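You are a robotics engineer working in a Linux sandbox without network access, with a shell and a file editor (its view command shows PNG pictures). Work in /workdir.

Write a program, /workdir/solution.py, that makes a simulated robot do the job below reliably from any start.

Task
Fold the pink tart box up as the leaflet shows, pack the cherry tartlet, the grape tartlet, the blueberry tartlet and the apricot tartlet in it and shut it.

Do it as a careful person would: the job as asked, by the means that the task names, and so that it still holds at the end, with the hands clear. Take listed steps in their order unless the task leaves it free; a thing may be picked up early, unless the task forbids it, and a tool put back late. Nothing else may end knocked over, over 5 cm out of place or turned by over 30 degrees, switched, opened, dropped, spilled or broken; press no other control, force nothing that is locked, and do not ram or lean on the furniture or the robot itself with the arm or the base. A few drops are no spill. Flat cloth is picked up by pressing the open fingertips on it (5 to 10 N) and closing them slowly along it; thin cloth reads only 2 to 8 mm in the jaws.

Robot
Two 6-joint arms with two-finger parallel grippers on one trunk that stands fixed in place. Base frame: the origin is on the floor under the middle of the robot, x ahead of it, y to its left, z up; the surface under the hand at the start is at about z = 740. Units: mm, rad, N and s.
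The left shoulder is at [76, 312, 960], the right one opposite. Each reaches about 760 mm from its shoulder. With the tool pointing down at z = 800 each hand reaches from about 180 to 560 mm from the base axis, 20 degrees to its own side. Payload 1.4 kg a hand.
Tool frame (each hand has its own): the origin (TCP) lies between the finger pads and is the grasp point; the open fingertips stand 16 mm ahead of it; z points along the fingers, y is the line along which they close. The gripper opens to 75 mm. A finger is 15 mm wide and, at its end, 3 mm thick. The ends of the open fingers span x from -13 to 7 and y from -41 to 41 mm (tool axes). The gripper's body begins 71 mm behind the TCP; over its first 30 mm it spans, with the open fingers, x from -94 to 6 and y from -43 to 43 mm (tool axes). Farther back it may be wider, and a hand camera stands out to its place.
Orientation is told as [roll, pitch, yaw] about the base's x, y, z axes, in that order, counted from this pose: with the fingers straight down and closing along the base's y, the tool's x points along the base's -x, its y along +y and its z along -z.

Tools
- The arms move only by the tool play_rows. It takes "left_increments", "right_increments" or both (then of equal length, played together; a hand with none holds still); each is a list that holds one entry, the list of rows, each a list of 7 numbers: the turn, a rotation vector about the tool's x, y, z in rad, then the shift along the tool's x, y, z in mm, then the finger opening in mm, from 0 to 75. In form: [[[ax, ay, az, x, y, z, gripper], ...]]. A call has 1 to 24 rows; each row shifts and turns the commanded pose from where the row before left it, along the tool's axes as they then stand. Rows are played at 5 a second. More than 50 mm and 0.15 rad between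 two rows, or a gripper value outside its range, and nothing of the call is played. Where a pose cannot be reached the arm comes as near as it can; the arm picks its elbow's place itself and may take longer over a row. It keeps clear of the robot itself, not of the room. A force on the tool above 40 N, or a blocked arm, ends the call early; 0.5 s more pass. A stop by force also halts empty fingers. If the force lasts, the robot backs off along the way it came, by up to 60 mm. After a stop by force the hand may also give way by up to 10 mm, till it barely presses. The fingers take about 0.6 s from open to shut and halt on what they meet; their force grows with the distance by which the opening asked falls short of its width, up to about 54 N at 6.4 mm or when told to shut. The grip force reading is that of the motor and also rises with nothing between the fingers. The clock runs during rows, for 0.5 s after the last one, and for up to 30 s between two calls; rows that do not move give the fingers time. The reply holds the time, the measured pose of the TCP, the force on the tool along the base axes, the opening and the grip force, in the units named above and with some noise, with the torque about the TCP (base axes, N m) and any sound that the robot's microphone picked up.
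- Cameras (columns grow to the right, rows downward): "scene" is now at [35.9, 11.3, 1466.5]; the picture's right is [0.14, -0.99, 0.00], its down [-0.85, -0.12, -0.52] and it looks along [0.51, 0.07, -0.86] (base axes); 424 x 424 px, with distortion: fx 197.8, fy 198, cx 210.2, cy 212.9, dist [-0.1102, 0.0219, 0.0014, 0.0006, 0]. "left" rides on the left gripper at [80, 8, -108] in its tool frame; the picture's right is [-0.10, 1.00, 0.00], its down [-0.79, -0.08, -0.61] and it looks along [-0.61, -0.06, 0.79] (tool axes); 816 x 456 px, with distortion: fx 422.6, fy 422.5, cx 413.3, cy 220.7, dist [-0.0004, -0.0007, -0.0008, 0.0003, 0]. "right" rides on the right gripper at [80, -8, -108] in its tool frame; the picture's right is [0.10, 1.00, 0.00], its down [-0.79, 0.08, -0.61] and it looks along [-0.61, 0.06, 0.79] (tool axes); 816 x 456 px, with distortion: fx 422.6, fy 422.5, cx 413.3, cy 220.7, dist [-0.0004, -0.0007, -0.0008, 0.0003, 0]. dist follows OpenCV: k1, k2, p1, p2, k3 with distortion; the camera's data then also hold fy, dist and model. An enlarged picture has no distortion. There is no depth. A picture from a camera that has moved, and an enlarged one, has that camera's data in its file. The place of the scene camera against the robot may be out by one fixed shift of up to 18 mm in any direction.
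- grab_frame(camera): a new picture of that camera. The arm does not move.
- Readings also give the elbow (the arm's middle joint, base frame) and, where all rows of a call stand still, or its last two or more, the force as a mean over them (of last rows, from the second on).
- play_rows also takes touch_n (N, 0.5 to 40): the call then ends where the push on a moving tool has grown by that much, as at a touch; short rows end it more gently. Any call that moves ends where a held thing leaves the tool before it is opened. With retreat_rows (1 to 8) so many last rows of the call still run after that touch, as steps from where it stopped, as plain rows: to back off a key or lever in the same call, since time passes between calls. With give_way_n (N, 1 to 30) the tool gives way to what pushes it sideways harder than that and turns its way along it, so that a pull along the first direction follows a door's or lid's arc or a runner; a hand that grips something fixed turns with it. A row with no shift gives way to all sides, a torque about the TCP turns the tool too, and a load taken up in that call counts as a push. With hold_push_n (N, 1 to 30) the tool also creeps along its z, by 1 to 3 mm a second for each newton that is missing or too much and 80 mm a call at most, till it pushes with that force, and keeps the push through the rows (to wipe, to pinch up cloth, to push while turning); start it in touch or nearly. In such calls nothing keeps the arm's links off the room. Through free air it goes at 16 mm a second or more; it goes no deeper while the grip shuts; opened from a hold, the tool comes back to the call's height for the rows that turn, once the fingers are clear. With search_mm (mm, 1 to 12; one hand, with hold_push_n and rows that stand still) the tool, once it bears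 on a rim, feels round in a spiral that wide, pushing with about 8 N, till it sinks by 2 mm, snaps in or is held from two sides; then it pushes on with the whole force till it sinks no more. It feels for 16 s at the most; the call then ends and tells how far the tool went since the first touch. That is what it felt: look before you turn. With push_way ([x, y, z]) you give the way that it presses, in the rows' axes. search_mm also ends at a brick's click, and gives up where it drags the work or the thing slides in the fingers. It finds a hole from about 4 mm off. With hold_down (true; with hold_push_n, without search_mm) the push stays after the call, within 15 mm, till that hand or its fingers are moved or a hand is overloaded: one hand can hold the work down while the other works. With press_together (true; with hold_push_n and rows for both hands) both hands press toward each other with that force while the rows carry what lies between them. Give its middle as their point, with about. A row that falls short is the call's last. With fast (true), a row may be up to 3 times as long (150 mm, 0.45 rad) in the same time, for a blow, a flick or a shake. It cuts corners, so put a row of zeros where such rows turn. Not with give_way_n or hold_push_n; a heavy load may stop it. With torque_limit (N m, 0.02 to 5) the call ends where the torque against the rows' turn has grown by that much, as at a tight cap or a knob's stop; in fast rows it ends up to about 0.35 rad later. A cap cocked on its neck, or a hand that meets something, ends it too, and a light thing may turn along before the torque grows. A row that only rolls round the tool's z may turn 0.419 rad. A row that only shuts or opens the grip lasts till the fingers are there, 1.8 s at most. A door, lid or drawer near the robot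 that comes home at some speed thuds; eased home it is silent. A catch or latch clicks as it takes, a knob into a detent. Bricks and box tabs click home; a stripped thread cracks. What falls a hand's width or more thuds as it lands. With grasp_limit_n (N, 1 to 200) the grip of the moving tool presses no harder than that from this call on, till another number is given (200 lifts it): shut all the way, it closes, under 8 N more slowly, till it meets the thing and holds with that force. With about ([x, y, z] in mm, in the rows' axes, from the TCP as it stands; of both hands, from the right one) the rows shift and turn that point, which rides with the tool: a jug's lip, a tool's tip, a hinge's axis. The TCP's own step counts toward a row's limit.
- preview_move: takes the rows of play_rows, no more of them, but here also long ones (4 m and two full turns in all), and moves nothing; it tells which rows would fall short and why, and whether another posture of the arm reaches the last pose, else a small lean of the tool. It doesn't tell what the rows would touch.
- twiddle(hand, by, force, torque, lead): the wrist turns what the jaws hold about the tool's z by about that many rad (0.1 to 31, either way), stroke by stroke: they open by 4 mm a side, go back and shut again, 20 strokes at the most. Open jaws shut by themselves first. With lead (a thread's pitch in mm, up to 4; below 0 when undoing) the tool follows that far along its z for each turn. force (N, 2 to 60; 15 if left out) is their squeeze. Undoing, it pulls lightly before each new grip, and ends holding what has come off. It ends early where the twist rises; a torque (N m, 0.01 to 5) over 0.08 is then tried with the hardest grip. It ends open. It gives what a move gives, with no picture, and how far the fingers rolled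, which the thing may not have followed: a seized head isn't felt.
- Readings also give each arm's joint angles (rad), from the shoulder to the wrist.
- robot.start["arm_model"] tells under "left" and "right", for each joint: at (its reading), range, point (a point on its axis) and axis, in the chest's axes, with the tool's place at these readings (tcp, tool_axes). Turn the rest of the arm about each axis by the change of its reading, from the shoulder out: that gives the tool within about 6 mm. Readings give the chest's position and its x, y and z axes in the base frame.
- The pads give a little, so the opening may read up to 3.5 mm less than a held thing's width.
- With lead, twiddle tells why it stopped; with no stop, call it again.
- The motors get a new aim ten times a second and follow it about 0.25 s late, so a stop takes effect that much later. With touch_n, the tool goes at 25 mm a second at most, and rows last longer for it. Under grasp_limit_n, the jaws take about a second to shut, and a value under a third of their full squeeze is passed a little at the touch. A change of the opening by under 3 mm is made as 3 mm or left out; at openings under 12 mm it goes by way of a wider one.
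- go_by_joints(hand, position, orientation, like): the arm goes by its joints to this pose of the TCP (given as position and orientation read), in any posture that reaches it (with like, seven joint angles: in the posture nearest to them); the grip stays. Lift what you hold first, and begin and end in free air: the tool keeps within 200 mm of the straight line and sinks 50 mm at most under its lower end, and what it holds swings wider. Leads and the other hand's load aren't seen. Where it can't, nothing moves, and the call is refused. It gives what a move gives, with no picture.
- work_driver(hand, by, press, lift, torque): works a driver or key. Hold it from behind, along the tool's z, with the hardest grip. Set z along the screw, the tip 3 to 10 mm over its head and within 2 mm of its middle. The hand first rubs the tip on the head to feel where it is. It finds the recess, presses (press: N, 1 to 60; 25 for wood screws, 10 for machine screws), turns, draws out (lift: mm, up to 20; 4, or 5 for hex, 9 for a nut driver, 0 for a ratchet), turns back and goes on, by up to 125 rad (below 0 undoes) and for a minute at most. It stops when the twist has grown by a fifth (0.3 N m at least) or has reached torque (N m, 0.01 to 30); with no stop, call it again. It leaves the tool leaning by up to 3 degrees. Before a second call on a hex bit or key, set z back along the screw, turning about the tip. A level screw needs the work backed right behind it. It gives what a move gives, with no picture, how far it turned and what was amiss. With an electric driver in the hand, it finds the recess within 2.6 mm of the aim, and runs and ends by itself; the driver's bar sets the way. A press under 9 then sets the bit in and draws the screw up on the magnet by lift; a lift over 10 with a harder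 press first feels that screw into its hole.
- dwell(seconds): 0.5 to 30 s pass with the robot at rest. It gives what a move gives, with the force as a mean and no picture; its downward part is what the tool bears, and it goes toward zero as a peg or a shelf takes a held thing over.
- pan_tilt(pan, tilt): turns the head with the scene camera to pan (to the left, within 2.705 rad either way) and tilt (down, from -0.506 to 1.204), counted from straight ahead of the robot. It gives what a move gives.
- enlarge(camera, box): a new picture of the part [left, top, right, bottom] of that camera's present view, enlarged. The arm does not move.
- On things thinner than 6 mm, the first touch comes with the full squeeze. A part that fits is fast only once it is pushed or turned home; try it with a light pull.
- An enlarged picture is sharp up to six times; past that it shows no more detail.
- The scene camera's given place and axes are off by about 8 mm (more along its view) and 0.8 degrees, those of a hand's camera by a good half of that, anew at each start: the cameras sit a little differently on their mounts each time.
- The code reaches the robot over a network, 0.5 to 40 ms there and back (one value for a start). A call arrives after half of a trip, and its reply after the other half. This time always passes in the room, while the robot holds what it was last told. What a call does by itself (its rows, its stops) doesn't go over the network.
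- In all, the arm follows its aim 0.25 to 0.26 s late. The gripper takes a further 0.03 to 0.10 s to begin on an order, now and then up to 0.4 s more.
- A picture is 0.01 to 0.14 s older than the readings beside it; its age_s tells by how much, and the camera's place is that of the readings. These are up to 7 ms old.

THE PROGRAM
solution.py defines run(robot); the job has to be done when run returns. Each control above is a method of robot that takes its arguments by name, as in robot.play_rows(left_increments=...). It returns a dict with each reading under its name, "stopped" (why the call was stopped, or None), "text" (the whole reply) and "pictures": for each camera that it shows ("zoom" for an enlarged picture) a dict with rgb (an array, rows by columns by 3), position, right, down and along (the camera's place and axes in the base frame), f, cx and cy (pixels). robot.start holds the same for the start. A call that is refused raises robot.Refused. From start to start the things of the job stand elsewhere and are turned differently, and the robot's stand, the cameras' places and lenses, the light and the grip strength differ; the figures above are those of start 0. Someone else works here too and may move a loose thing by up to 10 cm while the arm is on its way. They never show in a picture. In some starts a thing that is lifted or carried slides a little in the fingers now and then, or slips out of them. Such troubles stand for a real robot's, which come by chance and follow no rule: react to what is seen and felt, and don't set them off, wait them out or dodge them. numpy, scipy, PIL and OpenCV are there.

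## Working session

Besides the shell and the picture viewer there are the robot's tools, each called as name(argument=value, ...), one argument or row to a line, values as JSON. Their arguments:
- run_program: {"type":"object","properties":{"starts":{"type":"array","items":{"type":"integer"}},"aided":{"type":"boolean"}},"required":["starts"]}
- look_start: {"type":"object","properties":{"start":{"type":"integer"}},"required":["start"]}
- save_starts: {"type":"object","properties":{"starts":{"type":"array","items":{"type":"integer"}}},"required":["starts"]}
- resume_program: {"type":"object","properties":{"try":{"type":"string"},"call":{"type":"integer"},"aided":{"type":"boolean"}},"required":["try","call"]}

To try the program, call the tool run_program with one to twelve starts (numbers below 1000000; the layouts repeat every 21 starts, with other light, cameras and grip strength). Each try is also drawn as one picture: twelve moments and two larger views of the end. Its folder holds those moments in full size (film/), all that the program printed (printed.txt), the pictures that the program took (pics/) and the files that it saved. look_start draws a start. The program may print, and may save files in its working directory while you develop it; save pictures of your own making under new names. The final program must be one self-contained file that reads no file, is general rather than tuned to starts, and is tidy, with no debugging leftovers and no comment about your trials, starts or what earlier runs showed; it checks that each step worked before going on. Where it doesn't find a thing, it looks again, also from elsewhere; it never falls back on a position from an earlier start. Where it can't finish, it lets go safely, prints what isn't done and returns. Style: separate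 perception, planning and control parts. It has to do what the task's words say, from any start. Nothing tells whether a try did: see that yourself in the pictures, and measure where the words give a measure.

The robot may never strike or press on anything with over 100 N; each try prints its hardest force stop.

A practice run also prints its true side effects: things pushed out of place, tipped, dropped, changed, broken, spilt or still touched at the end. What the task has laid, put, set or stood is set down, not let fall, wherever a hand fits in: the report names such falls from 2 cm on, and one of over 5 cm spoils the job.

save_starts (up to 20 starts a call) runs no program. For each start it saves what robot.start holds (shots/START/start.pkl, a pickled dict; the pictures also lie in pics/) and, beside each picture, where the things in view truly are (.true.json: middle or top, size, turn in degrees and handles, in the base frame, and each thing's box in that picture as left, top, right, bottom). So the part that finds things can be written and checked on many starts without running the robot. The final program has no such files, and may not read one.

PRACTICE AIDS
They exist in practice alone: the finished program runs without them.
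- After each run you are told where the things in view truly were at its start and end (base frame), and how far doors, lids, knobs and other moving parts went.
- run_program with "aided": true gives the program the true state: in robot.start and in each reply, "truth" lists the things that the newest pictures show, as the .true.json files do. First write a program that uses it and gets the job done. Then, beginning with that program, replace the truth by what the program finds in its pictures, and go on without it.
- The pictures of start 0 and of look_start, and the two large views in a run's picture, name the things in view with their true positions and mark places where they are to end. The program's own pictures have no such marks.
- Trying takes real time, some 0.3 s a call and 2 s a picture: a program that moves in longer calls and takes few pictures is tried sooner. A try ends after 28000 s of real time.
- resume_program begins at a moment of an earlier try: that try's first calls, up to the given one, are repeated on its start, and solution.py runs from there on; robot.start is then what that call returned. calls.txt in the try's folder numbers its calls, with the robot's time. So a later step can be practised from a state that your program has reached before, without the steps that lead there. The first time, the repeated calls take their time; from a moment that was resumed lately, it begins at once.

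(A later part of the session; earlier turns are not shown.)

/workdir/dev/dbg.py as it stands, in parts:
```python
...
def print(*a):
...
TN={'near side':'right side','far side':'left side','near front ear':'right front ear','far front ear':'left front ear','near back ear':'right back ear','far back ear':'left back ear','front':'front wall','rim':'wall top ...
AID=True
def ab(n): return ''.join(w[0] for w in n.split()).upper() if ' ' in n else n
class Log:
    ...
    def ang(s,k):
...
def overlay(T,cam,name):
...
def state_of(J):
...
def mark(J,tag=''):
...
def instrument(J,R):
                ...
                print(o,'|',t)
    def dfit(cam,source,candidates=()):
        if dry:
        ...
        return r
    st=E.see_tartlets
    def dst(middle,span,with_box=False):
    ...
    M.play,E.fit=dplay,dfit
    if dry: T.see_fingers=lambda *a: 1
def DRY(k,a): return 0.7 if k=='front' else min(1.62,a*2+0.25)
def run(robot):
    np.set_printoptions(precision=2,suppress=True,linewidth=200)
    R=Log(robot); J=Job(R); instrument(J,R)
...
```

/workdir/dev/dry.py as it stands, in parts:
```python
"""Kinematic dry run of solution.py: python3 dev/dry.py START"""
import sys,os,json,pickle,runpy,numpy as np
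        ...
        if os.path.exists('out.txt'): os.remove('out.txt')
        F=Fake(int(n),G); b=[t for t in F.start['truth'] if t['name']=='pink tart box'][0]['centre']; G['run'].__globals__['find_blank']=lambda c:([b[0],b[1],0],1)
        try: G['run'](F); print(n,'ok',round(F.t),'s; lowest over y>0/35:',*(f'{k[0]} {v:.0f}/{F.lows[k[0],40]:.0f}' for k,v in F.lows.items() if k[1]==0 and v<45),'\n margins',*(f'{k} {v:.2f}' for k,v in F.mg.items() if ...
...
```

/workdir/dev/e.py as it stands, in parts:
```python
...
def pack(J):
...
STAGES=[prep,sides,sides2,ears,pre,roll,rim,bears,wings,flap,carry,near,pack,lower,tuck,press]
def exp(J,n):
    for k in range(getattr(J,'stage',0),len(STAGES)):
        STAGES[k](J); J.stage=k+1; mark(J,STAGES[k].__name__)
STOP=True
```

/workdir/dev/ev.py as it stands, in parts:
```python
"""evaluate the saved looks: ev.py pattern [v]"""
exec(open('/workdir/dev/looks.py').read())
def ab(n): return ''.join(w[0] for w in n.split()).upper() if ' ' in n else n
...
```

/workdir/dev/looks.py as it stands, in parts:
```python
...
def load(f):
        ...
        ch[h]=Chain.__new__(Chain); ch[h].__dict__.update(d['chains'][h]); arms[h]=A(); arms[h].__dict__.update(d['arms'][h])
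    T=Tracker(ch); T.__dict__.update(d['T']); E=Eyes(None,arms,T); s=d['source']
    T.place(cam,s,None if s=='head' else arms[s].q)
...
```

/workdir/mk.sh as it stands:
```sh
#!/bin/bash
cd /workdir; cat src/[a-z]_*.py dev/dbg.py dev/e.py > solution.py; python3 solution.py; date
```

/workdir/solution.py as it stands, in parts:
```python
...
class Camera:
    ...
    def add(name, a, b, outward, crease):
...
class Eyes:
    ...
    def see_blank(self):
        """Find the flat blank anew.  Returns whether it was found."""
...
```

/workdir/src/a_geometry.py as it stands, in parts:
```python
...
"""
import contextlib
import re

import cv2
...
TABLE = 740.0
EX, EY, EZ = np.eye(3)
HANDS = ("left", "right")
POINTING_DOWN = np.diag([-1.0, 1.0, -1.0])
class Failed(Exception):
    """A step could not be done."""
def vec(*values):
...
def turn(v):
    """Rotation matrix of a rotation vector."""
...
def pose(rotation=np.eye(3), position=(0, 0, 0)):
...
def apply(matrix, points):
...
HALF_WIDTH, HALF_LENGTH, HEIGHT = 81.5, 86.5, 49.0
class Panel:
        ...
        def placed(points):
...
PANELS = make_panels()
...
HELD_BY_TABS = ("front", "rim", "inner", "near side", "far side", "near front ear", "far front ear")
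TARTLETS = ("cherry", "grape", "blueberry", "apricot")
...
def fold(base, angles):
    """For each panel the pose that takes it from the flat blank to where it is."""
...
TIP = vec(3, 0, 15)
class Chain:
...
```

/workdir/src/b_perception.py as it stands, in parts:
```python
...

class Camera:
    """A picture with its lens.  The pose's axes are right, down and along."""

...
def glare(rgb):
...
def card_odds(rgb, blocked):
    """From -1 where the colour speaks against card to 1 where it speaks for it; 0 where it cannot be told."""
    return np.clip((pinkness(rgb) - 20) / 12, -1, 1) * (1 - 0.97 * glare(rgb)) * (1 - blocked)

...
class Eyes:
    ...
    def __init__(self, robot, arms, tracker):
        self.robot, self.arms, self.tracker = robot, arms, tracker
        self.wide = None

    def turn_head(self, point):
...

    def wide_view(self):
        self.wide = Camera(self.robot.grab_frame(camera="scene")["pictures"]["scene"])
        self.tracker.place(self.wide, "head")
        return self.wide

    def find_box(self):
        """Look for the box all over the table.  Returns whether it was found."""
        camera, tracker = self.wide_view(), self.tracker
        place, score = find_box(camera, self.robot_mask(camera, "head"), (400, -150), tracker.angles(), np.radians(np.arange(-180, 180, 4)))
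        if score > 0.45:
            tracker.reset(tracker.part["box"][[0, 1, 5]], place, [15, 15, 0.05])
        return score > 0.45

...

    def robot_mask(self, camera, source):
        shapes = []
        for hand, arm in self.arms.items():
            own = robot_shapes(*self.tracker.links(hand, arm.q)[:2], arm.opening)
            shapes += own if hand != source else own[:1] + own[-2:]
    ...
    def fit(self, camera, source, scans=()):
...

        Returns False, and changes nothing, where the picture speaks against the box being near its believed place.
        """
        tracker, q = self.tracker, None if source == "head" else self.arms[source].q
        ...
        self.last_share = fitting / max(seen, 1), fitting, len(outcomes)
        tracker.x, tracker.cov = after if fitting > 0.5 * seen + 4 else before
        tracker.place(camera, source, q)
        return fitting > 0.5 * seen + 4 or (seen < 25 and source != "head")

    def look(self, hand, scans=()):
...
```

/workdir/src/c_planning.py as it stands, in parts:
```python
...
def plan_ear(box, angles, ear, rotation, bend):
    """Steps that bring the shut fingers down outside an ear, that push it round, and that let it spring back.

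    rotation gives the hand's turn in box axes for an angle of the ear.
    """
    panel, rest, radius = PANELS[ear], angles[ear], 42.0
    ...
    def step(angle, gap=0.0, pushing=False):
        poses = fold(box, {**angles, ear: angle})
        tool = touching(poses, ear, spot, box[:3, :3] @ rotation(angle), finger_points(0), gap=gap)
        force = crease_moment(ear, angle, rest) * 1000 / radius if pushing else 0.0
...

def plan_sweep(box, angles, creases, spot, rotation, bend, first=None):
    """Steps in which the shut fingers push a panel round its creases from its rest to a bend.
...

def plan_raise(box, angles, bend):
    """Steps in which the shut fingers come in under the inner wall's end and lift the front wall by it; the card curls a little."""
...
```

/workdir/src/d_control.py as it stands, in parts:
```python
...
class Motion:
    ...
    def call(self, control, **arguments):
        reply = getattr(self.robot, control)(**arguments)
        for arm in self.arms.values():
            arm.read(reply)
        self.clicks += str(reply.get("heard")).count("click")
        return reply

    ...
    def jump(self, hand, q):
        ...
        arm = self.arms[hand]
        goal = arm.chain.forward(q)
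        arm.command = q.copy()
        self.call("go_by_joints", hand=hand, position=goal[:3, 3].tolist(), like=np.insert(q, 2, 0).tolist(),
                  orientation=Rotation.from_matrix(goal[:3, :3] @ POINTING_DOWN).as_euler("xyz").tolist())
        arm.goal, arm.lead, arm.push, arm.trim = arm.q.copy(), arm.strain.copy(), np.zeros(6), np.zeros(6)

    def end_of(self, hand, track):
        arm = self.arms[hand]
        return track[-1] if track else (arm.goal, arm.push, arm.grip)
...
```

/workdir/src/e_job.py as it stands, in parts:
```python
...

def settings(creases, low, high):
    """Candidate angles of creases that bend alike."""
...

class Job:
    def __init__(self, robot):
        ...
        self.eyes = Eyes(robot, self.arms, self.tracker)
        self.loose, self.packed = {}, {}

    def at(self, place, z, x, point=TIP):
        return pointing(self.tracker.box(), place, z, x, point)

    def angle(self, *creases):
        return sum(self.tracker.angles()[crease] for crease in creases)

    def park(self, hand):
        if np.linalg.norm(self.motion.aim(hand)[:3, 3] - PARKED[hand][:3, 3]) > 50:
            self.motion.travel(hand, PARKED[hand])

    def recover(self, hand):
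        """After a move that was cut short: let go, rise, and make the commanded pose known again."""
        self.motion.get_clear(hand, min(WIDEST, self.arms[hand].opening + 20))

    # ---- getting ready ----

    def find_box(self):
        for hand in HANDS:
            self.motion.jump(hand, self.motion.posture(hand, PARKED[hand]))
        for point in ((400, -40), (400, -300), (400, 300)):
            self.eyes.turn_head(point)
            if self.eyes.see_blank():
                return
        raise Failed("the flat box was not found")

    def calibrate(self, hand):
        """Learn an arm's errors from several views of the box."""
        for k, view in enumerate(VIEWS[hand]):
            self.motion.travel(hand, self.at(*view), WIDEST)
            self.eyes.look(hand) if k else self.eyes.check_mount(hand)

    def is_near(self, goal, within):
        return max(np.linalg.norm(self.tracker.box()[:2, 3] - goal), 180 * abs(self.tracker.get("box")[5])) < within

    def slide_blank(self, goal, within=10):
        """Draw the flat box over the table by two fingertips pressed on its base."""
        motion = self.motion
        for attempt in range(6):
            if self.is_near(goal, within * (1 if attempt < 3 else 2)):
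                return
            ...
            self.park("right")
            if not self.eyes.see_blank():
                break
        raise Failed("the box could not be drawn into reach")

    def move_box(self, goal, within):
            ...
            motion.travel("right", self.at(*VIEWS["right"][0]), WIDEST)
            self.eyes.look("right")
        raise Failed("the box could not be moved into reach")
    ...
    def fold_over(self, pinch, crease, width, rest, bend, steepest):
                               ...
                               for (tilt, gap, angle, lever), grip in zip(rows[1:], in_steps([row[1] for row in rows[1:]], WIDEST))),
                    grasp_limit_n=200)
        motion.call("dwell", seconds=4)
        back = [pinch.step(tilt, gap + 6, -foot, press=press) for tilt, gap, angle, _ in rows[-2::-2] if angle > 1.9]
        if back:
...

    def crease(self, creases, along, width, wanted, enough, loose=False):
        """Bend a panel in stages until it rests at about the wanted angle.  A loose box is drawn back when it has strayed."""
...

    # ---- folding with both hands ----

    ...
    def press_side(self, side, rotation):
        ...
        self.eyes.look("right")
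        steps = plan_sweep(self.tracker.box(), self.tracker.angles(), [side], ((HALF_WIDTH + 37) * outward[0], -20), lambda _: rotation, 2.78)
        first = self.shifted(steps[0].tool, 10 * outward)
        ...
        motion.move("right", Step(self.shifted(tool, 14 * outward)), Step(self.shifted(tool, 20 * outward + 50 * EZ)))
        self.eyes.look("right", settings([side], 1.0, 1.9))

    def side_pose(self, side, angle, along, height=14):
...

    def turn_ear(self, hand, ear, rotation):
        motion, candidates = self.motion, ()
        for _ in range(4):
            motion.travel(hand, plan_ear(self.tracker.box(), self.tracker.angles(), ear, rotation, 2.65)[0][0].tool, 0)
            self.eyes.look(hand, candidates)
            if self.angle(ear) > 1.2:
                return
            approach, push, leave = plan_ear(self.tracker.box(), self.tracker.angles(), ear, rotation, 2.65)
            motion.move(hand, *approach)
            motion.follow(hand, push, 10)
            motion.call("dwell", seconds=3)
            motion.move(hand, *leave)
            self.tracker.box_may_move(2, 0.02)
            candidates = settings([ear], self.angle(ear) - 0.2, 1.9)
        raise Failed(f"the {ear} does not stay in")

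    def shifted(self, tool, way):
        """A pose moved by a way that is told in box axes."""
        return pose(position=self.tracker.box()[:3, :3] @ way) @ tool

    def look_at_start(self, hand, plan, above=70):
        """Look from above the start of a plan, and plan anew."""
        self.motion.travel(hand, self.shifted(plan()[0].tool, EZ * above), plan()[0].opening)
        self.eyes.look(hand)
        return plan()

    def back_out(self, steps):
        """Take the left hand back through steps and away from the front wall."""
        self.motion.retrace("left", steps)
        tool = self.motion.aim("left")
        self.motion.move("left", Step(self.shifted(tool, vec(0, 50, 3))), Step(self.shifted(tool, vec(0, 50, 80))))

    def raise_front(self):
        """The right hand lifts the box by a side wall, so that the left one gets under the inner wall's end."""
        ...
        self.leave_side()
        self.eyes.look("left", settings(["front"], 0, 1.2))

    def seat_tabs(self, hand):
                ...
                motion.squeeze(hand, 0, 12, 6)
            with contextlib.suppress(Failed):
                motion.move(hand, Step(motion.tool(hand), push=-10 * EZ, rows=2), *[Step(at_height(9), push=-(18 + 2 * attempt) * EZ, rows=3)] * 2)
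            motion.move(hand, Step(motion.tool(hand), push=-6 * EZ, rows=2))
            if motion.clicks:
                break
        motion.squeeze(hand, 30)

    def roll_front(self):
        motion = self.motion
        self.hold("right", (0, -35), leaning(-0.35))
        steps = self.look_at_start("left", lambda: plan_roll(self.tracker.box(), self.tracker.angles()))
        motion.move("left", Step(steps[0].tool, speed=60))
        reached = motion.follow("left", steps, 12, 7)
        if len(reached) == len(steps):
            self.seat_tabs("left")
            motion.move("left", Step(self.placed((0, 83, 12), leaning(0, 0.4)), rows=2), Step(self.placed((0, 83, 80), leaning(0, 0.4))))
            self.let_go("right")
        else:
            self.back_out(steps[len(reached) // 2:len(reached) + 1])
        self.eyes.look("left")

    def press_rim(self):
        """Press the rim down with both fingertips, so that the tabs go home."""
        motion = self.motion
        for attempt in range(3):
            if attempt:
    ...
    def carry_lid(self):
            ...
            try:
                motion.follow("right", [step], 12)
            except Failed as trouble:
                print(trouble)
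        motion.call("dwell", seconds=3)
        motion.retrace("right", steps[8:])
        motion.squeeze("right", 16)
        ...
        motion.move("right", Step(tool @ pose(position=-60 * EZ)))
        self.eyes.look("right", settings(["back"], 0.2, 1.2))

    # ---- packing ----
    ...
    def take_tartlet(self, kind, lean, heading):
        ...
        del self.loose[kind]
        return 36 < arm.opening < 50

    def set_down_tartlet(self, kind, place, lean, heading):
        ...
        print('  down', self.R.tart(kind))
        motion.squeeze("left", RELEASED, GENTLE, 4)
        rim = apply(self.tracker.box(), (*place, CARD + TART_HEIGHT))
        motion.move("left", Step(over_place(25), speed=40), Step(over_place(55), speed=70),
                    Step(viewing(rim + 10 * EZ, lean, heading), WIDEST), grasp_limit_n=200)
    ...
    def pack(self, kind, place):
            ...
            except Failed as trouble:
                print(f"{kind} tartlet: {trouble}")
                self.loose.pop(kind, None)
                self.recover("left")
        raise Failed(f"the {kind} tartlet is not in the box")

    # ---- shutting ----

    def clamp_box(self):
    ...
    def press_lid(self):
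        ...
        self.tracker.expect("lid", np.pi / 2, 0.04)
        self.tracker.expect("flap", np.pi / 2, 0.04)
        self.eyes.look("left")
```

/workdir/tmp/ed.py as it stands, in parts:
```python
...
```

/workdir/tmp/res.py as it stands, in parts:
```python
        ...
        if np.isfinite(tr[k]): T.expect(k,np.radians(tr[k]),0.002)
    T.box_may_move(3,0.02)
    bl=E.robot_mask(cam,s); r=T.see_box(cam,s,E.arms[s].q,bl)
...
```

```bash
cd /workdir && cp -r src bak/src_077a && python3 - <<'EOF'
exec(open('tmp/ed.py').read())
# perception: fit returns a share
sub(B,'''        Returns False, and changes nothing, where the picture speaks against the box being near its believed place.
''','''        Returns the share of the edges in view that fit; where that is too small, nothing is changed.
''')
sub(B,'''        tracker.x, tracker.cov = after if fitting > 0.5 * seen + 4 else before
        tracker.place(camera, source, q)
        return fitting > 0.5 * seen + 4 or (seen < 25 and source != "head")
''','''        tracker.x, tracker.cov = after if fitting > 0.5 * seen + 4 else before
        tracker.place(camera, source, q)
        return fitting / seen if seen >= 25 else float(source != "head")
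''')
sub(B,'''    def robot_mask(self, camera, source):
        shapes = []
''','''    def robot_mask(self, camera, source):
        """Where the arms, and a tartlet that the left one carries, are in a picture."""
        shapes = [(apply(self.tracker.links("left", self.arms["left"].q)[0], [(0, 0, 8)]), 34)] if self.carrying else []
''')
sub(B,"        self.wide = None\n","        self.wide, self.carrying = None, False\n")
sub(B,'''    def wide_view(self):
        self.wide = Camera(self.robot.grab_frame(camera="scene")["pictures"]["scene"])
        self.tracker.place(self.wide, "head")
        return self.wide

    def find_box(self):
        """Look for the box all over the table.  Returns whether it was found."""
        camera, tracker = self.wide_view(), self.tracker
        place, score = find_box(camera, self.robot_mask(camera, "head"), (400, -150), tracker.angles(), np.radians(np.arange(-180, 180, 4)))
''','''    def find_box(self):
        """Look for the box all over the table.  Returns whether it was found."""
        self.wide, tracker = Camera(self.robot.grab_frame(camera="scene")["pictures"]["scene"]), self.tracker
        tracker.place(self.wide, "head")
        yaws = np.radians(np.arange(-180, 180, 4))
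        place, score = find_box(self.wide, self.robot_mask(self.wide, "head"), (400, -150), tracker.angles(), yaws)
''')
sub(B,'''class Camera:''','''def scan(*ranges):
    """Every combination of angles from some ranges.  Each range is (creases that bend alike, from, to)."""
    step = 0.035 if len(ranges) == 1 else 0.07
    choices = itertools.product(*(np.arange(low, high, step) for _, low, high in ranges))
    return [{crease: angle for (creases, _, _), angle in zip(ranges, choice) for crease in creases} for choice in choices]


class Camera:''')
sub(A,"import contextlib\n","import contextlib\nimport itertools\n")
# control
sub(D,'''        reply = getattr(self.robot, control)(**arguments)
''','''        try:
            reply = getattr(self.robot, control)(**arguments)
        except self.robot.Refused as refusal:
            raise Failed(f"the robot refused a move ({refusal})") from None
''')
cut(D,"        goal = arm.chain.forward(q)\n        arm.command = q.copy()","    def end_of",'''        goal = arm.chain.forward(q)
        reply = self.call("go_by_joints", hand=hand, position=goal[:3, 3].tolist(), like=np.insert(q, 2, 0).tolist(),
                          orientation=Rotation.from_matrix(goal[:3, :3] @ POINTING_DOWN).as_euler("xyz").tolist())
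        arm.command = q.copy()
        arm.read(reply)
        arm.goal, arm.lead, arm.push, arm.trim = arm.q.copy(), arm.strain.copy(), np.zeros(6), np.zeros(6)

''')
sub(D,'''grasp_limit_n=200)
        self.jump(hand, postures[-1])''','''grasp_limit_n=200)
        with contextlib.suppress(Failed):
            self.jump(hand, postures[-1])''')
# job
cut(E,"def settings(","class Job",'''HEAD_TARGETS = ((400, -40), (400, -300), (400, 300))
SIDES, WINGS = ("near side", "far side"), ("near wing", "far wing")
FRONT_EARS, BACK_EARS = ("far front ear", "near front ear"), ("near back ear", "far back ear")

# What the head looks at to check a task: a point on the box's long axis, a radius round it, and the creases to scan.
AT_BASE = 20, 190, []
AT_SIDES = 0, 190, [scan(([side], 0, 2)) for side in SIDES] + [scan(([ear], -0.9, 1.9)) for ear in FRONT_EARS + BACK_EARS]
AT_FRONT_EARS = 20, 170, [scan(([ear], -0.9, 1.9)) for ear in FRONT_EARS]
AT_FRONT = 30, 170, [scan((["front"], 0, 1.65), (["rim", "inner"], 0.03, 1.65))]
AT_BACK_EARS = -30, 170, [scan(([ear], -0.9, 1.9)) for ear in BACK_EARS]
AT_WINGS = -190, 190, [scan(([crease], 0, 2)) for crease in (*WINGS, "flap")]
AT_LID = -70, 230, [scan((["back"], 0.03, 1.65), (["lid"], -0.04, 1.65))]
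AT_WHOLE = -70, 260, []


''')
cut(E,"        self.loose, self.packed = {}, {}","    def calibrate",'''        self.loose, self.packed = {}, {}
        self.calibrated, self.rim_pressed = set(), False

    def tasks(self):
        """Each task's words, its action, the test that it is done, and the view that this test goes by."""
        def above(angle, *creases):
            return min(self.angle(crease) for crease in creases) > angle

        return [("lay the blank ready", self.get_ready, lambda: len(self.calibrated) == 2, AT_BASE),
                ("raise the side walls", self.raise_sides, lambda: above(1.47, *SIDES), AT_SIDES),
                ("turn in the front ears", self.turn_front_ears, lambda: above(1.2, *FRONT_EARS), AT_FRONT_EARS),
                ("raise the front wall", self.raise_front, lambda: above(0.65, "front"), AT_FRONT),
                ("lock the front wall", self.lock_front, lambda: self.rim_pressed and self.tracker.is_locked(), AT_FRONT),
                ("turn in the back ears", self.turn_back_ears, lambda: above(1.2, *BACK_EARS), AT_BACK_EARS),
                ("fold the lid's flap and wings", self.fold_wings, lambda: above(0.88, "flap") and above(1.5, *WINGS), AT_WINGS),
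                ("raise the back wall", self.raise_back, lambda: above(0.3, "back"), AT_LID),
                ("pack the tartlets", self.pack_all, lambda: len(self.packed) == len(TARTLETS), AT_WHOLE),
                ("shut the lid", self.shut, lambda: self.angle("back", "lid") > 3.05, AT_LID)]

    def carry_out(self, words, act, is_done, view):
        for _ in range(4):
            if is_done():
                return
            try:
                act()
            except Failed as trouble:
                print(f"Trying to {words}: {trouble}.")
                self.withdraw()
            self.survey(view)
        if not is_done():
            raise Failed("it did not work in four tries")

    # ---- common moves and looks ----

    def at(self, place, z, x, point=TIP):
        return pointing(self.tracker.box(), place, z, x, point)

    def angle(self, *creases):
        return sum(self.tracker.angles()[crease] for crease in creases)

    def is_parked(self, hand):
        return np.linalg.norm(self.motion.aim(hand)[:3, 3] - PARKED[hand][:3, 3]) < 50

    def park(self, hand):
        if not self.is_parked(hand):
            top = np.vstack(outlines(self.tracker.panels()))[:, 2].max() - TABLE
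            self.motion.travel(hand, PARKED[hand], clear=np.clip(top + 20, 75, 190 if hand == "right" else 110))

    def recover(self, hand):
        """After a move that was cut short: let go, rise, and make the commanded pose known again."""
        self.motion.get_clear(hand, min(WIDEST, self.arms[hand].opening + 20))

    def withdraw(self):
        """Take both hands off the work; one that holds it down goes last."""
        for hand in sorted(HANDS, key=lambda hand: self.arms[hand].push.any()):
            if not self.is_parked(hand):
                self.recover(hand)
        self.tracker.disturb(10, 0.06)

    def look(self, hand, scans=()):
        if self.eyes.look(hand, scans) < 0.55:
            raise Failed("the box does not look as expected")

    def survey(self, view):
        """With both hands out of the way, look at the box from the head."""
        for hand in HANDS:
            self.park(hand)
        self.tracker.disturb(4, 0.03)
        if self.eyes.wide is None or self.eyes.look_from_head(*view) < 0.65:
            self.find_box(view)

    def find_box(self, view):
        for target in HEAD_TARGETS:
            self.eyes.turn_head(target)
            if self.eyes.find_box() and self.eyes.look_from_head(-70, 300, view[2]) > 0.4 and self.eyes.look_from_head(*view) > 0.55:
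                return
        raise Failed("the box was not found")

    # ---- getting ready ----

    def get_ready(self):
        for hand in HANDS:
            self.motion.jump(hand, self.motion.posture(hand, PARKED[hand]))
        self.find_box(AT_BASE)
        self.calibrate("right")
        self.slide_blank(WORK_PLACE)
        self.park("right")
        self.calibrate("left")

''')
sub(E,'''            self.eyes.look(hand) if k else self.eyes.check_mount(hand)
''','''            self.look(hand) if k else self.eyes.check_mount(hand)
        self.calibrated.add(hand)
''')
sub(E,'''            if not self.eyes.see_blank():
                break
''','''            self.find_box(AT_BASE)
''')
s=open(E).read().replace("self.eyes.look(\"right\")","self.look(\"right\")").replace("self.eyes.look(\"left\")","self.look(\"left\")").replace("self.eyes.look(hand)\n        return plan()","self.look(hand)\n        return plan()").replace("box_may_move","disturb"); open(E,'w').write(s)
cut(E,"    def crease(self","    # ---- folding with both",'''    def crease(self, crease, along, width, wanted, enough, loose=False):
        """Bend a panel in stages until it rests at about the wanted angle.  A loose box is drawn back when it has strayed."""
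        scans, before = (), -1.0
        for stroke in range(16):
            if loose:
                self.move_box(WORK_PLACE, 26)
            side, steepest = self.pinch_side(crease, along)
            self.motion.travel("right", Pinch(self.tracker.panels(), crease, along, side).tool(0, WIDEST, -22, 78), WIDEST)
            self.look("right", scans)
            rest, pinch = max(self.angle(crease), 0), Pinch(self.tracker.panels(), crease, along, side)
            if rest > enough:
                return
            try:
                if rest < (0.25 if rest < before + 0.02 and stroke % 2 else 0.14):
                    self.prise(pinch, width, steepest, rest > 0.06 or stroke % 3 == 0)
                elif rest < 0.75:
                    self.tilt_up(pinch, width, rest, bend_for(wanted - 0.12), steepest)
                else:
                    self.fold_over(pinch, crease, width, rest, bend_for(wanted - 0.12), steepest)
            except Failed as trouble:
                print(f"Folding the {crease}: {trouble}.")
                self.recover("right")
            self.tracker.disturb(6, 0.04)
            scans, before = [scan(([crease], max(rest - 0.3, 0), 2.1))], rest
        raise Failed(f"the {crease} does not stay up")

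    def fold_wings(self):
        if self.angle("flap") < 0.92:
            self.crease("flap", -25, 41.5, 1.12, 0.92, loose=True)
        for wing in WINGS:
            if self.angle(wing) < 1.55:
                self.crease(wing, -230, 41.3, 1.7, 1.55, loose=True)

''')
sub(E,'''        self.eyes.look("right", settings([side], 1.0, 1.9))
''','''        self.tracker.expect(side, 1.62, 0.12)
        self.tracker.disturb(8, 0.06)

    def raise_sides(self):
        low = [side for side in SIDES if self.angle(side) < 1.0]
        if low:
            self.hold("left", (0, 168), leaning(0.5))
            for side in low:
                self.crease(side, 0, 48.8, 1.63, 1.1)
            self.let_go("left")
            self.park("right")
        self.hold("left", (0, 60), leaning(0.55, 0.2))
        for side, rotation in zip(SIDES, (leaning(-0.15, 0.2, -1.2), leaning(-0.2, 0.15))):
            if self.angle(side) < 1.5:
                self.press_side(side, rotation)
        self.let_go("left")
''')
cut(E,"    def turn_ear(","    def shifted",'''    def turn_ear(self, hand, ear, rotation):
        def plan():
            return plan_ear(self.tracker.box(), self.tracker.angles(), ear, rotation, 2.65)

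        self.motion.travel(hand, plan()[0][0].tool, 0)
        self.look(hand)
        approach, push, leave = plan()
        self.motion.move(hand, *approach)
        self.motion.follow(hand, push, 10)
        self.motion.call("dwell", seconds=3)
        self.motion.move(hand, *leave)
        self.tracker.expect(ear, 1.55, 0.15)
        self.tracker.disturb(2, 0.02)

    def turn_front_ears(self):
        self.move_box(WORK_PLACE, 22)
        for ear, rotation in zip(FRONT_EARS, (leaning(0.55, 0.35), leaning(0.5, 0, -0.6))):
            if self.angle(ear) < 1.25:
                self.grip_side(PANELS[ear].parent, 1.5, -45)
                self.turn_ear("left", ear, rotation)
                self.leave_side()
                self.tracker.expect(PANELS[ear].parent, 1.55, 0.06)

    def turn_back_ears(self):
        self.move_box(WORK_PLACE, 26)
        self.park("right")
        self.hold("left", (0, 12), leaning(0.48, 0.2))
        for ear, rotation in zip(BACK_EARS, (leaning(-0.3, 0, -0.8), leaning(-0.4, 0.2))):
            if self.angle(ear) < 1.25:
                self.turn_ear("right", ear, rotation)
        self.let_go("left")

''')
sub(C,'''    """Steps that bring the shut fingers down outside an ear, that push it round, and that let it spring back.

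    rotation gives the hand's turn in box axes for an angle of the ear.
    """''','''    """Steps that bring the shut fingers down outside an ear, that push it round, and that let it spring back."""''')
sub(C,"touching(poses, ear, spot, box[:3, :3] @ rotation(angle)","touching(poses, ear, spot, box[:3, :3] @ rotation")
cut(C,"def plan_sweep(","def plan_raise",'''def plan_sweep(box, angles, side, rotation, bend):
    """Steps in which the shut fingers push a side wall round its crease from its rest to a bend."""
    rest, lever, steps = angles[side], 37.0, []
    spot = np.sign(PANELS[side].middle[0]) * (HALF_WIDTH + lever), -20
    for angle in np.linspace(rest, bend, int(abs(bend - rest) * lever / 9) + 2):
        poses = fold(box, {**angles, side: angle})
        tool = touching(poses, side, spot, box[:3, :3] @ rotation, finger_points(0))
        tool[2, 3] += max(TABLE + 3.5 - apply(tool, TIP)[2], 0)
        steps.append(Step(tool, 0, crease_moment(side, angle, rest) * 1000 / lever * poses[side][:3, 2], speed=70))
    return steps


''')
sub(E,"self.tracker.angles(), [side], ((HALF_WIDTH + 37) * outward[0], -20), lambda _: rotation, 2.78)","self.tracker.angles(), side, rotation, 2.78)")
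sub(E,'''        motion = self.motion
        self.grip_side("near side", np.pi / 2, 0)''','''        motion = self.motion
        self.move_box(WORK_PLACE, 24)
        self.grip_side("near side", np.pi / 2, 0)''')
sub(E,'''        self.eyes.look("left", settings(["front"], 0, 1.2))
''','''        self.tracker.expect("front", 0.82, 0.15)
''')
cut(E,"    def roll_front(","    def press_rim",'''    def roll_front(self):
        """The left hand rolls the inner wall over the front ears, while the right one holds the box down."""
        motion = self.motion
        self.move_box(WORK_PLACE, 22)
        self.hold("right", (0, -35), leaning(-0.35))
        steps = self.look_at_start("left", lambda: plan_roll(self.tracker.box(), self.tracker.angles()))
        motion.move("left", Step(steps[0].tool, speed=60))
        reached = motion.follow("left", steps, 12, 7)
        if len(reached) == len(steps):
            self.seat_tabs("left")
            motion.move("left", *(Step(self.placed((0, 83, z), leaning(0, 0.4)), rows=2) for z in (12, 80)))
            for crease in HELD_BY_TABS:
                self.tracker.expect(crease, np.pi / 2, 0.04)
        else:
            self.back_out(steps[len(reached) // 2:len(reached) + 1])
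        self.let_go("right")

''')
sub(E,'''            if motion.clicks:
                return
        raise Failed("the front wall's tabs do not click home")

    def carry_lid(self):
        """Swing the lid and the back wall up by the far wing."""
        motion = self.motion
''','''            if motion.clicks:
                return
        print("The front wall's tabs were not heard to click.")

    def lock_front(self):
        if not self.tracker.is_locked():
            self.motion.clicks = 0
            self.roll_front()
            self.survey(AT_FRONT)
        if self.tracker.is_locked():
            for crease in HELD_BY_TABS:
                self.tracker.expect(crease, np.pi / 2, 0.015)
            self.press_rim()
            self.rim_pressed = True

    def raise_back(self):
        """Swing the lid and the back wall up by the far wing."""
        motion = self.motion
        self.move_box(WORK_PLACE, 28)
        self.park("right")
        self.hold("left", (-10, 15), leaning(0.5, 0.5, -0.8))
''')
sub(E,'''            try:
                motion.follow("right", [step], 12)
            except Failed as trouble:
                print(trouble)
''','''            with contextlib.suppress(Failed):
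                motion.follow("right", [step], 12)
''')
sub(E,'''        self.eyes.look("right", settings(["back"], 0.2, 1.2))
''','''        self.let_go("left")
        self.tracker.expect("back", 0.57, 0.1)
''')
sub(E,'''        self.look("left")
        print('  over\'''','''        self.eyes.look("left")
        print('  over\'''')
sub(E,'''        motion.squeeze("left", RELEASED, GENTLE, 4)
''','''        motion.squeeze("left", RELEASED, GENTLE, 4)
        self.eyes.carrying = False
''')
sub(E,'''        return 36 < arm.opening < 50
''','''        self.eyes.carrying = 36 < arm.opening < 50
        return self.eyes.carrying
''')
sub(E,'''                print(f"{kind} tartlet: {trouble}")
                self.loose.pop(kind, None)
''','''                print(f"Packing the {kind} tartlet: {trouble}.")
                self.loose.pop(kind, None)
                self.eyes.carrying = False
''')
sub(E,'''    # ---- shutting ----
''','''    def pack_all(self):
        if not self.packed:
            self.move_box(PACKING_PLACE, 14)
            self.park("right")
        for kind, place in zip(TARTLETS, PLACES):
            self.pack(kind, place)

    # ---- shutting ----
''')
sub(E,'''        self.tracker.expect("flap", np.pi / 2, 0.04)
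        self.look("left")
''','''        self.tracker.expect("flap", np.pi / 2, 0.04)

    def shut(self):
        if self.angle("back", "lid") < 2.9:
            self.lower_lid()
            self.tuck_flap()
        else:
            self.motion.travel("right", on_lid(self.tracker.box(), self.tracker.angles(), 0.4, 100).tool, 0, 130)
        self.press_lid()


def run(robot):
    job = Job(robot)
    tasks = job.tasks()
    for number, task in enumerate(tasks):
        try:
            job.carry_out(*task)
        except Failed as trouble:
            job.withdraw()
            print(f"Could not {task[0]}: {trouble}.")
            print("Not done: " + "; ".join(words for words, *_ in tasks[number:]) + ".")
            return
    print("The box is folded, packed and shut.")
''')
open(P,'w').write('''def exp(J,n):
    tasks=J.tasks()
    for k in range(getattr(J,'stage',0),len(tasks)):
        J.R.verbose=k>0; J.carry_out(*tasks[k]); J.stage=k+1; mark(J,tasks[k][0])
        if k==STOP: raise Failed('stop')
STOP=99
''')
s=open(G).read()
i=s.index("    def dfit("); j=s.index("    st=E.see_tartlets")
s=s[:i]+'''    def dfit(cam,source,scans=()):
        K=[k for s in scans for k in s[0]]
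        if dry:
            for k in K*(source!='head'): T.expect(k,DRY(k,T.angles()[k]),0.01)
            return 1
        pickle.dump(dict(state_of(J),cam=dict(cam.__dict__,rgb=cv2.imencode('.png',cam.rgb)[1]),source=source,scans=scans,truth={k:R.ang(k) for k in TN},box=R.truth.get('pink tart box')),open(f'look{R.n:04d}.pkl','wb'))
        r=fit(cam,source,scans); overlay(T,cam,f'o{R.n:04d}_{source}'); b=T.get('box'); tb=R.truth.get('pink tart box'); sh=E.last_share
        if tb and sh[0]>0.85 and sh[1]>60: J.gauge=b[[0,1,5]]-vec(*tb['centre'][:2],np.radians(tb['yaw']%360-180))
        bad=' '.join(f'{ab(k)}={np.degrees(v):.0f}/{R.ang(k):.0f}'+'!'*bool(abs(np.degrees(v)-R.ang(k))>6) for k,v in T.angles().items() if k in K or abs(np.degrees(v)-R.ang(k))>4)
        e=f"err({b[0]-tb['centre'][0]:.0f},{b[1]-tb['centre'][1]:.0f},{np.degrees(b[5])-(tb['yaw']%360-180):.0f})" if tb else f'est({b[0]:.0f},{b[1]:.0f},{np.degrees(b[5]):.0f})'
        print(f'  look#{R.n} {source[0]} {sh[0]:.2f} {sh[1]}{"c"*(sh[2]-1)} {e} {bad}'+(' score' if scans else ''))
        return r
'''+s[j:]
s=s.replace("AID=True\n","").replace("    if dry: T.see_fingers=lambda *a: 1","    if dry: T.see_fingers=lambda *a: 1")
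s=s.replace("def run(robot):\n","def run(robot):\n")
open(G,'w').write(s)
sub('dev/dry.py',"__globals__['find_blank']=lambda c:([b[0],b[1],0],1)","__globals__['find_box']=lambda *c:([397,-188,0],1)")
sub('dev/looks.py',"    T=Tracker(ch)","    T=Tracker(ch)")
EOF
cat dev/br.sh dev/brief.py; ./mk.sh && python3 dev/dry.py 5; grep -v "^#" tmp/dry/out.txt | cut -c1-150 | head -40
```

```text
#!/bin/bash
# brief: only the angle changes per call
awk '/^== CP|FAILED|cut short|^END|SOUND/{print ""; print; next} /^#/{n=$2; i=index($0,"| "); t=substr($0,i+2); sub(/ +$/,"",t); if(t!=""){ if(n!=last) printf " %s:",n; last=n; printf "%s;",t}}' "$1"/out.txt | grep -v '^$' | cut -c1-${2:-1500}
"""one line per stroke: python3 dev/brief.py RUN"""
import sys,re,glob
for d in sorted(glob.glob(f'/workdir/runs/{sys.argv[1]}*')):
    print('#####',d.split('/')[-1]); line=''
    for l in open(d+'/out.txt'):
        l=l.rstrip()
        if l.startswith('#'):
            w=l.split(); g=re.findall(r' g(\d+/\d+)',l); line+=f" {w[1]}[{g[-1] if g else ''}]"+l.split('|')[1].rstrip()
        elif l.startswith('  look'):
            w=l.split(); sus=float(w[2])<0.6
            if 'score' in l or sus or '=' in l: line+=f" -> {w[0][4:]} "+' '.join(w[5:] if not sus else w[2:]).replace('score','s'); print(line); line=''
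        else:
            if line: print(line); line=''
            print(l[:170])
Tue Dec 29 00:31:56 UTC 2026
5 ok 683 s; lowest over y>0/35: carry_out/raise_sides/hold/travel 32/54 carry_out/raise_sides/hold 26/58 carry_out/raise_sides/let_go -57/-36 carry_out/raise_front 19/38 carry_out/lock_front/roll_front 38/43 carry_out/pack_all/pack/take_tartlet 16/16 carry_out/pack_all/pack/dsd/set_down_tartlet 24/24 carry_out/shut/lower_lid/clamp_box 25/25 carry_out/shut/lower_lid/unclamp_box 13/13 
 margins carry_out/pack_all/move_box 0.13 carry_out/pack_all/move_box/leave_side 0.13 carry_out/pack_all/pack/search_for/travel 0.13
== CP 26 t=43 lay the blank ready | (460,-291,2)y0 
== CP 80 t=141 raise the side walls | (460,-291,2)y0 
== CP 128 t=201 turn in the front ears | (460,-291,2)y0 
== CP 158 t=244 raise the front wall | (460,-291,2)y0 
squeeze 12 0 0.0 (460,-291,2)y0 
== CP 202 t=305 lock the front wall | (460,-291,2)y0 
== CP 242 t=353 turn in the back ears | (460,-291,2)y0 
== CP 310 t=464 fold the lid's flap and wings | (460,-291,2)y0 
== CP 340 t=508 raise the back wall | (460,-291,2)y0 
  grasp cherry [ 8.44  0.24 -0.29 -1.45]
  held 45 0.0 [388.0, 201.0, 762.0] inbox[-72. 492.  22.] tilt0
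  over [388.0, 201.0, 762.0] inbox[-72. 492.  22.] tilt0
  down [388.0, 201.0, 762.0] inbox[-72. 492.  22.] tilt0
  set [388.0, 201.0, 762.0] inbox[-72. 492.  22.] tilt0
  grasp grape [ 8.46  0.08 -0.53 -0.65]
  held 45 0.0 [318.0, 150.0, 762.0] inbox[-142.  441.   22.] tilt0
  over [318.0, 150.0, 762.0] inbox[-142.  441.   22.] tilt0
  down [318.0, 150.0, 762.0] inbox[-142.  441.   22.] tilt0
  set [318.0, 150.0, 762.0] inbox[-142.  441.   22.] tilt0
  grasp blueberry [ 7.65  0.4  -0.44 -1.76]
  held 45 0.0 [446.0, 119.0, 762.0] inbox[-14. 410.  22.] tilt0
  over [446.0, 119.0, 762.0] inbox[-14. 410.  22.] tilt0
  down [446.0, 119.0, 762.0] inbox[-14. 410.  22.] tilt0
  set [446.0, 119.0, 762.0] inbox[-14. 410.  22.] tilt0
  grasp apricot [ 7.3   0.48 -0.63 -0.77]
  held 45 0.0 [376.0, 69.0, 762.0] inbox[-84. 360.  22.] tilt0
  over [376.0, 69.0, 762.0] inbox[-84. 360.  22.] tilt0
  down [376.0, 69.0, 762.0] inbox[-84. 360.  22.] tilt0
  set [376.0, 69.0, 762.0] inbox[-84. 360.  22.] tilt0
== CP 404 t=620 pack the tartlets | (460,-291,2)y0 
slope 0.20026873822688224
== CP 459 t=683 shut the lid | (460,-291,2)y0 
END 459 682.7999999999992 (460,-291,2)y0 
```

```bash
cd /workdir && cat > tmp/fb.py <<'EOF'
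exec(open('/workdir/dev/looks.py').read())
import json
for n in range(20):
    st=pickle.load(open(f'/workdir/shots/{n}/start.pkl','rb')); cam=Camera(st['pictures']['scene'])
    t=json.load(open(f'/workdir/shots/{n}/pics/000_scene.true.json')); t=t if isinstance(t,list) else [v for v in t.values() if isinstance(v,list)][0]
    b=[x for x in t if x['name']=='pink tart box'][0]
    class R: start=st
    M=Motion(R); E=Eyes(None,M.arms,M.tracker); t0=time.time()
    p,s=find_box(cam,E.robot_mask(cam,'head'),(400,-150),{},np.radians(np.arange(-180,180,4)))
    print(n,np.round([p[0]-b['centre'][0],p[1]-b['centre'][1],np.degrees(p[2])]),round(s,2),end=' | ')
print(time.time()-t0)
EOF
python3 tmp/fb.py
```

```text
0 [-2. -9.  0.] 0.57 | 1 [182. 755. -84.] 0.36 | 2 [-78. 739.  92.] 0.4 | 3 [0. 3. 0.] 0.5 | 4 [-4.  1.  0.] 0.6 | 5 [14. 19.  0.] 0.38 | 6 [12. -4.  0.] 0.34 | 7 [-2. 19.  0.] 0.59 | 8 [-26.  23.   0.] 0.47 | 9 [-18.  -1.   0.] 0.34 | 10 [-12.  -1.   0.] 0.58 | 11 [-2. 19.  0.] 0.59 | 12 [ 16. -14.   0.] 0.35 | 13 [-32. 722.  96.] 0.3 | 14 [4. 5. 0.] 0.69 | 15 [16. -4.  0.] 0.3 | 16 [ -8.  46. 104.] 0.24 | 17 [-6. 31.  0.] 0.52 | 18 [-18. -11.   0.] 0.44 | 19 [10. -1.  0.] 0.46 | 0.16895031929016113
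```

```bash
cd /workdir && ls runs/067_start5/pics | head -8; cat > tmp/fb.py <<'EOF'
exec(open('/workdir/dev/looks.py').read())
import json,os
seen=set(); ims=[]
for r in sorted(glob.glob('/workdir/runs/0[3-7]*_start*'),reverse=True):
    n=int(r.split('start')[1]); L=sorted(glob.glob(r+'/look*.pkl'))
    if n in seen or not L or int(L[0][-8:-4])>8: continue
    seen.add(n); d=pickle.load(open(L[0],'rb'))
    if 'wide' not in d or not d['wide']: continue
    cam=Camera.__new__(Camera); cam.__dict__.update(d['wide']); b=d['box']
    p,s=find_box(cam,np.zeros(cam.rgb.shape[:2],np.uint8),(400,-150),{},np.radians(np.arange(-180,180,4)))
    m=paint_shapes(cam,[(c,10) for c in outlines(fold(pose(turn(EZ*p[2]),(*p[:2],740)),{}))])
    p2,s2=find_box(cam,m,(400,-150),{},np.radians(np.arange(-180,180,4)))
    print(n,np.round([p[0]-b['centre'][0],p[1]-b['centre'][1],np.degrees(p[2])]),round(s,2),'second',np.round(p2[:2]),round(s2,2)); ims+=[(str(n),cam.rgb),('',((card_odds(cam.rgb,0)+1)*127).astype(np.uint8))]
o=[cv2.resize(i if i.ndim==3 else np.dstack([i]*3),(250,250)) for t,i in ims][:18]
while len(o)%6: o.append(o[0]*0)
cv2.imwrite('tmp/a.png',np.vstack([np.hstack(o[i:i+6]) for i in range(0,len(o),6)])[...,::-1])
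EOF
python3 tmp/fb.py
```

```text
000_left.json
000_left.png
000_right.json
000_right.png
000_scene.json
000_scene.png
004_scene.json
004_scene.png
6 [ 12. -12.   0.] 0.94 second [666. 584.] 0.36
5 [18. 19.  0.] 0.85 second [514. 504.] 0.41
4 [ 0. -3.  0.] 0.93 second [642. 500.] 0.32
2 [-10.  -1.   0.] 0.83 second [314. 552.] 0.39
18 [-18. -11.   0.] 0.94 second [ 438. -300.] 0.3
13 [-8. 18.  0.] 0.93 second [634. 584.] 0.34
19 [ 14. -13.   0.] 0.83 second [662. 556.] 0.52
14 [4. 1. 0.] 0.94 second [650. 524.] 0.32
1 [-14.  11.   0.] 0.87 second [614. 560.] 0.45
0 [ 2. -9.  0.] 0.88 second [634. 544.] 0.44
9 [-10.  -5.   0.] 0.88 second [ 442. -252.] 0.29
3 [ 4. -5.  0.] 0.93 second [650. 544.] 0.38
12 [ 12. -14.   0.] 0.94 second [ 518. -316.] 0.3
```

View /workdir/tmp/a.png

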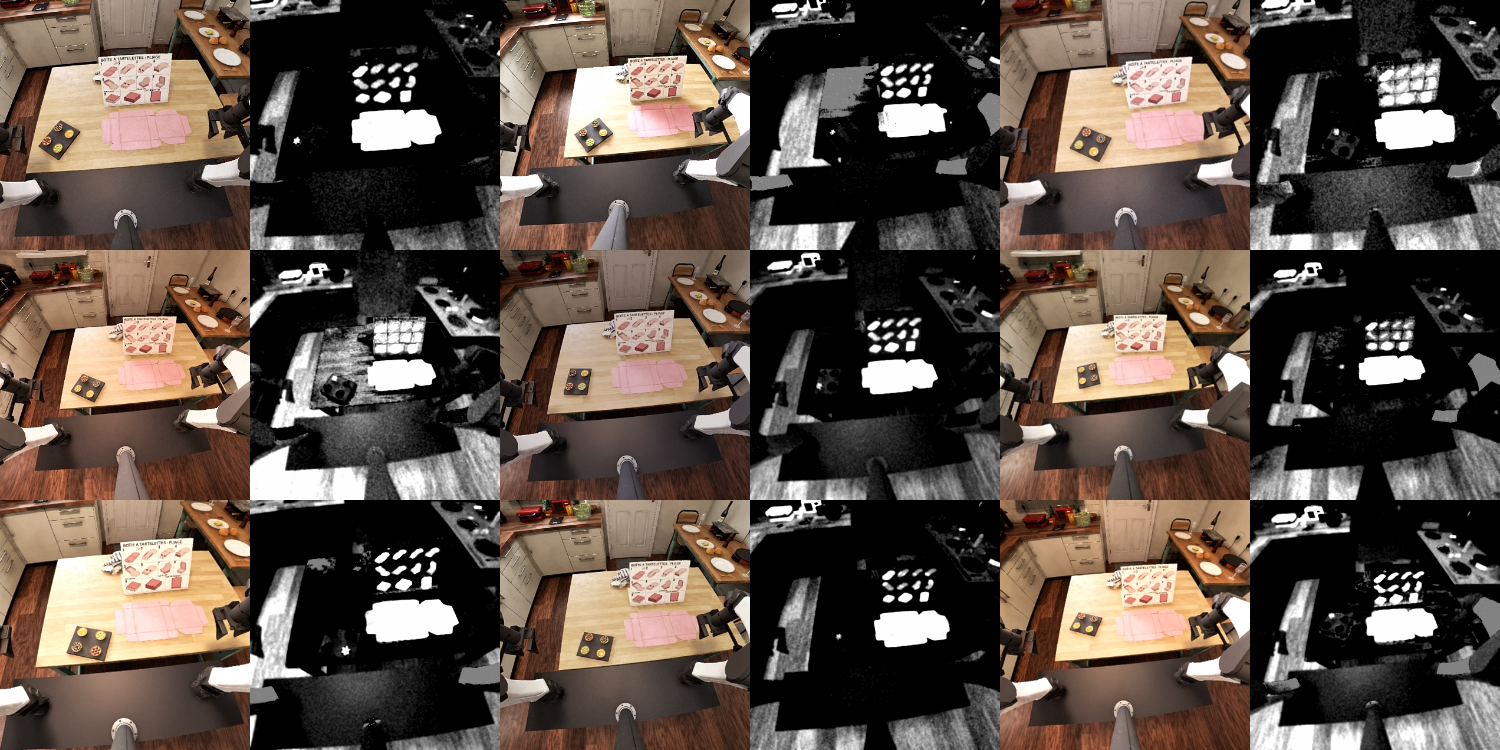

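```bash
cd /workdir && python3 - <<'EOF'
exec(open('tmp/ed.py').read())
sub(B,'''    return np.clip((pinkness(rgb) - 20) / 12, -1, 1) * (1 - 0.97 * glare(rgb)) * (1 - blocked)''','''    image, lit = pinkness(rgb), rgb[..., 0] > min(110, np.median(rgb[..., 0]) - 1)
    faintest = np.clip(np.percentile(image[lit], 25) + 22, 20, 38)
    return np.clip((image - faintest) / 12, -1, 1) * (1 - 0.97 * glare(rgb)) * (1 - blocked)''')
EOF
python3 tmp/fb.py | tr '\n' '|'; python3 dev/ev.py '067_start2/look*'; ./mk.sh && python3 dev/dry.py 5 | cut -c1-50
```

```text
6 [ 12. -12.   0.] 0.94 second [666. 584.] 0.36|5 [18. 19.  0.] 0.85 second [514. 504.] 0.41|4 [ 0. -3.  0.] 0.93 second [ 406. -392.] 0.3|2 [-10.  -1.   0.] 0.91 second [ 462. -352.] 0.29|18 [-18. -11.   0.] 0.93 second [ 438. -300.] 0.3|13 [-8. 18.  0.] 0.93 second [634. 584.] 0.34|19 [ 14. -13.   0.] 0.83 second [662. 556.] 0.52|14 [4. 1. 0.] 0.94 second [650. 524.] 0.32|1 [-14.  11.   0.] 0.9 second [618. 560.] 0.39|0 [ 2. -9.  0.] 0.89 second [634. 544.] 0.42|9 [-10.  -1.   0.] 0.91 second [ 446. -240.] 0.3|3 [ 4. -5.  0.] 0.94 second [650. 544.] 0.32|12 [ 12. -14.   0.] 0.94 second [ 518. -316.] 0.3|*0170r 0.50/5c | *0217l 1.00/1 FFE=-12/90 0.2s
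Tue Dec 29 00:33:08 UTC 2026
5 ok 683 s; lowest over y>0/35: carry_out/raise_si
 margins carry_out/pack_all/move_box 0.13 carry_ou
```

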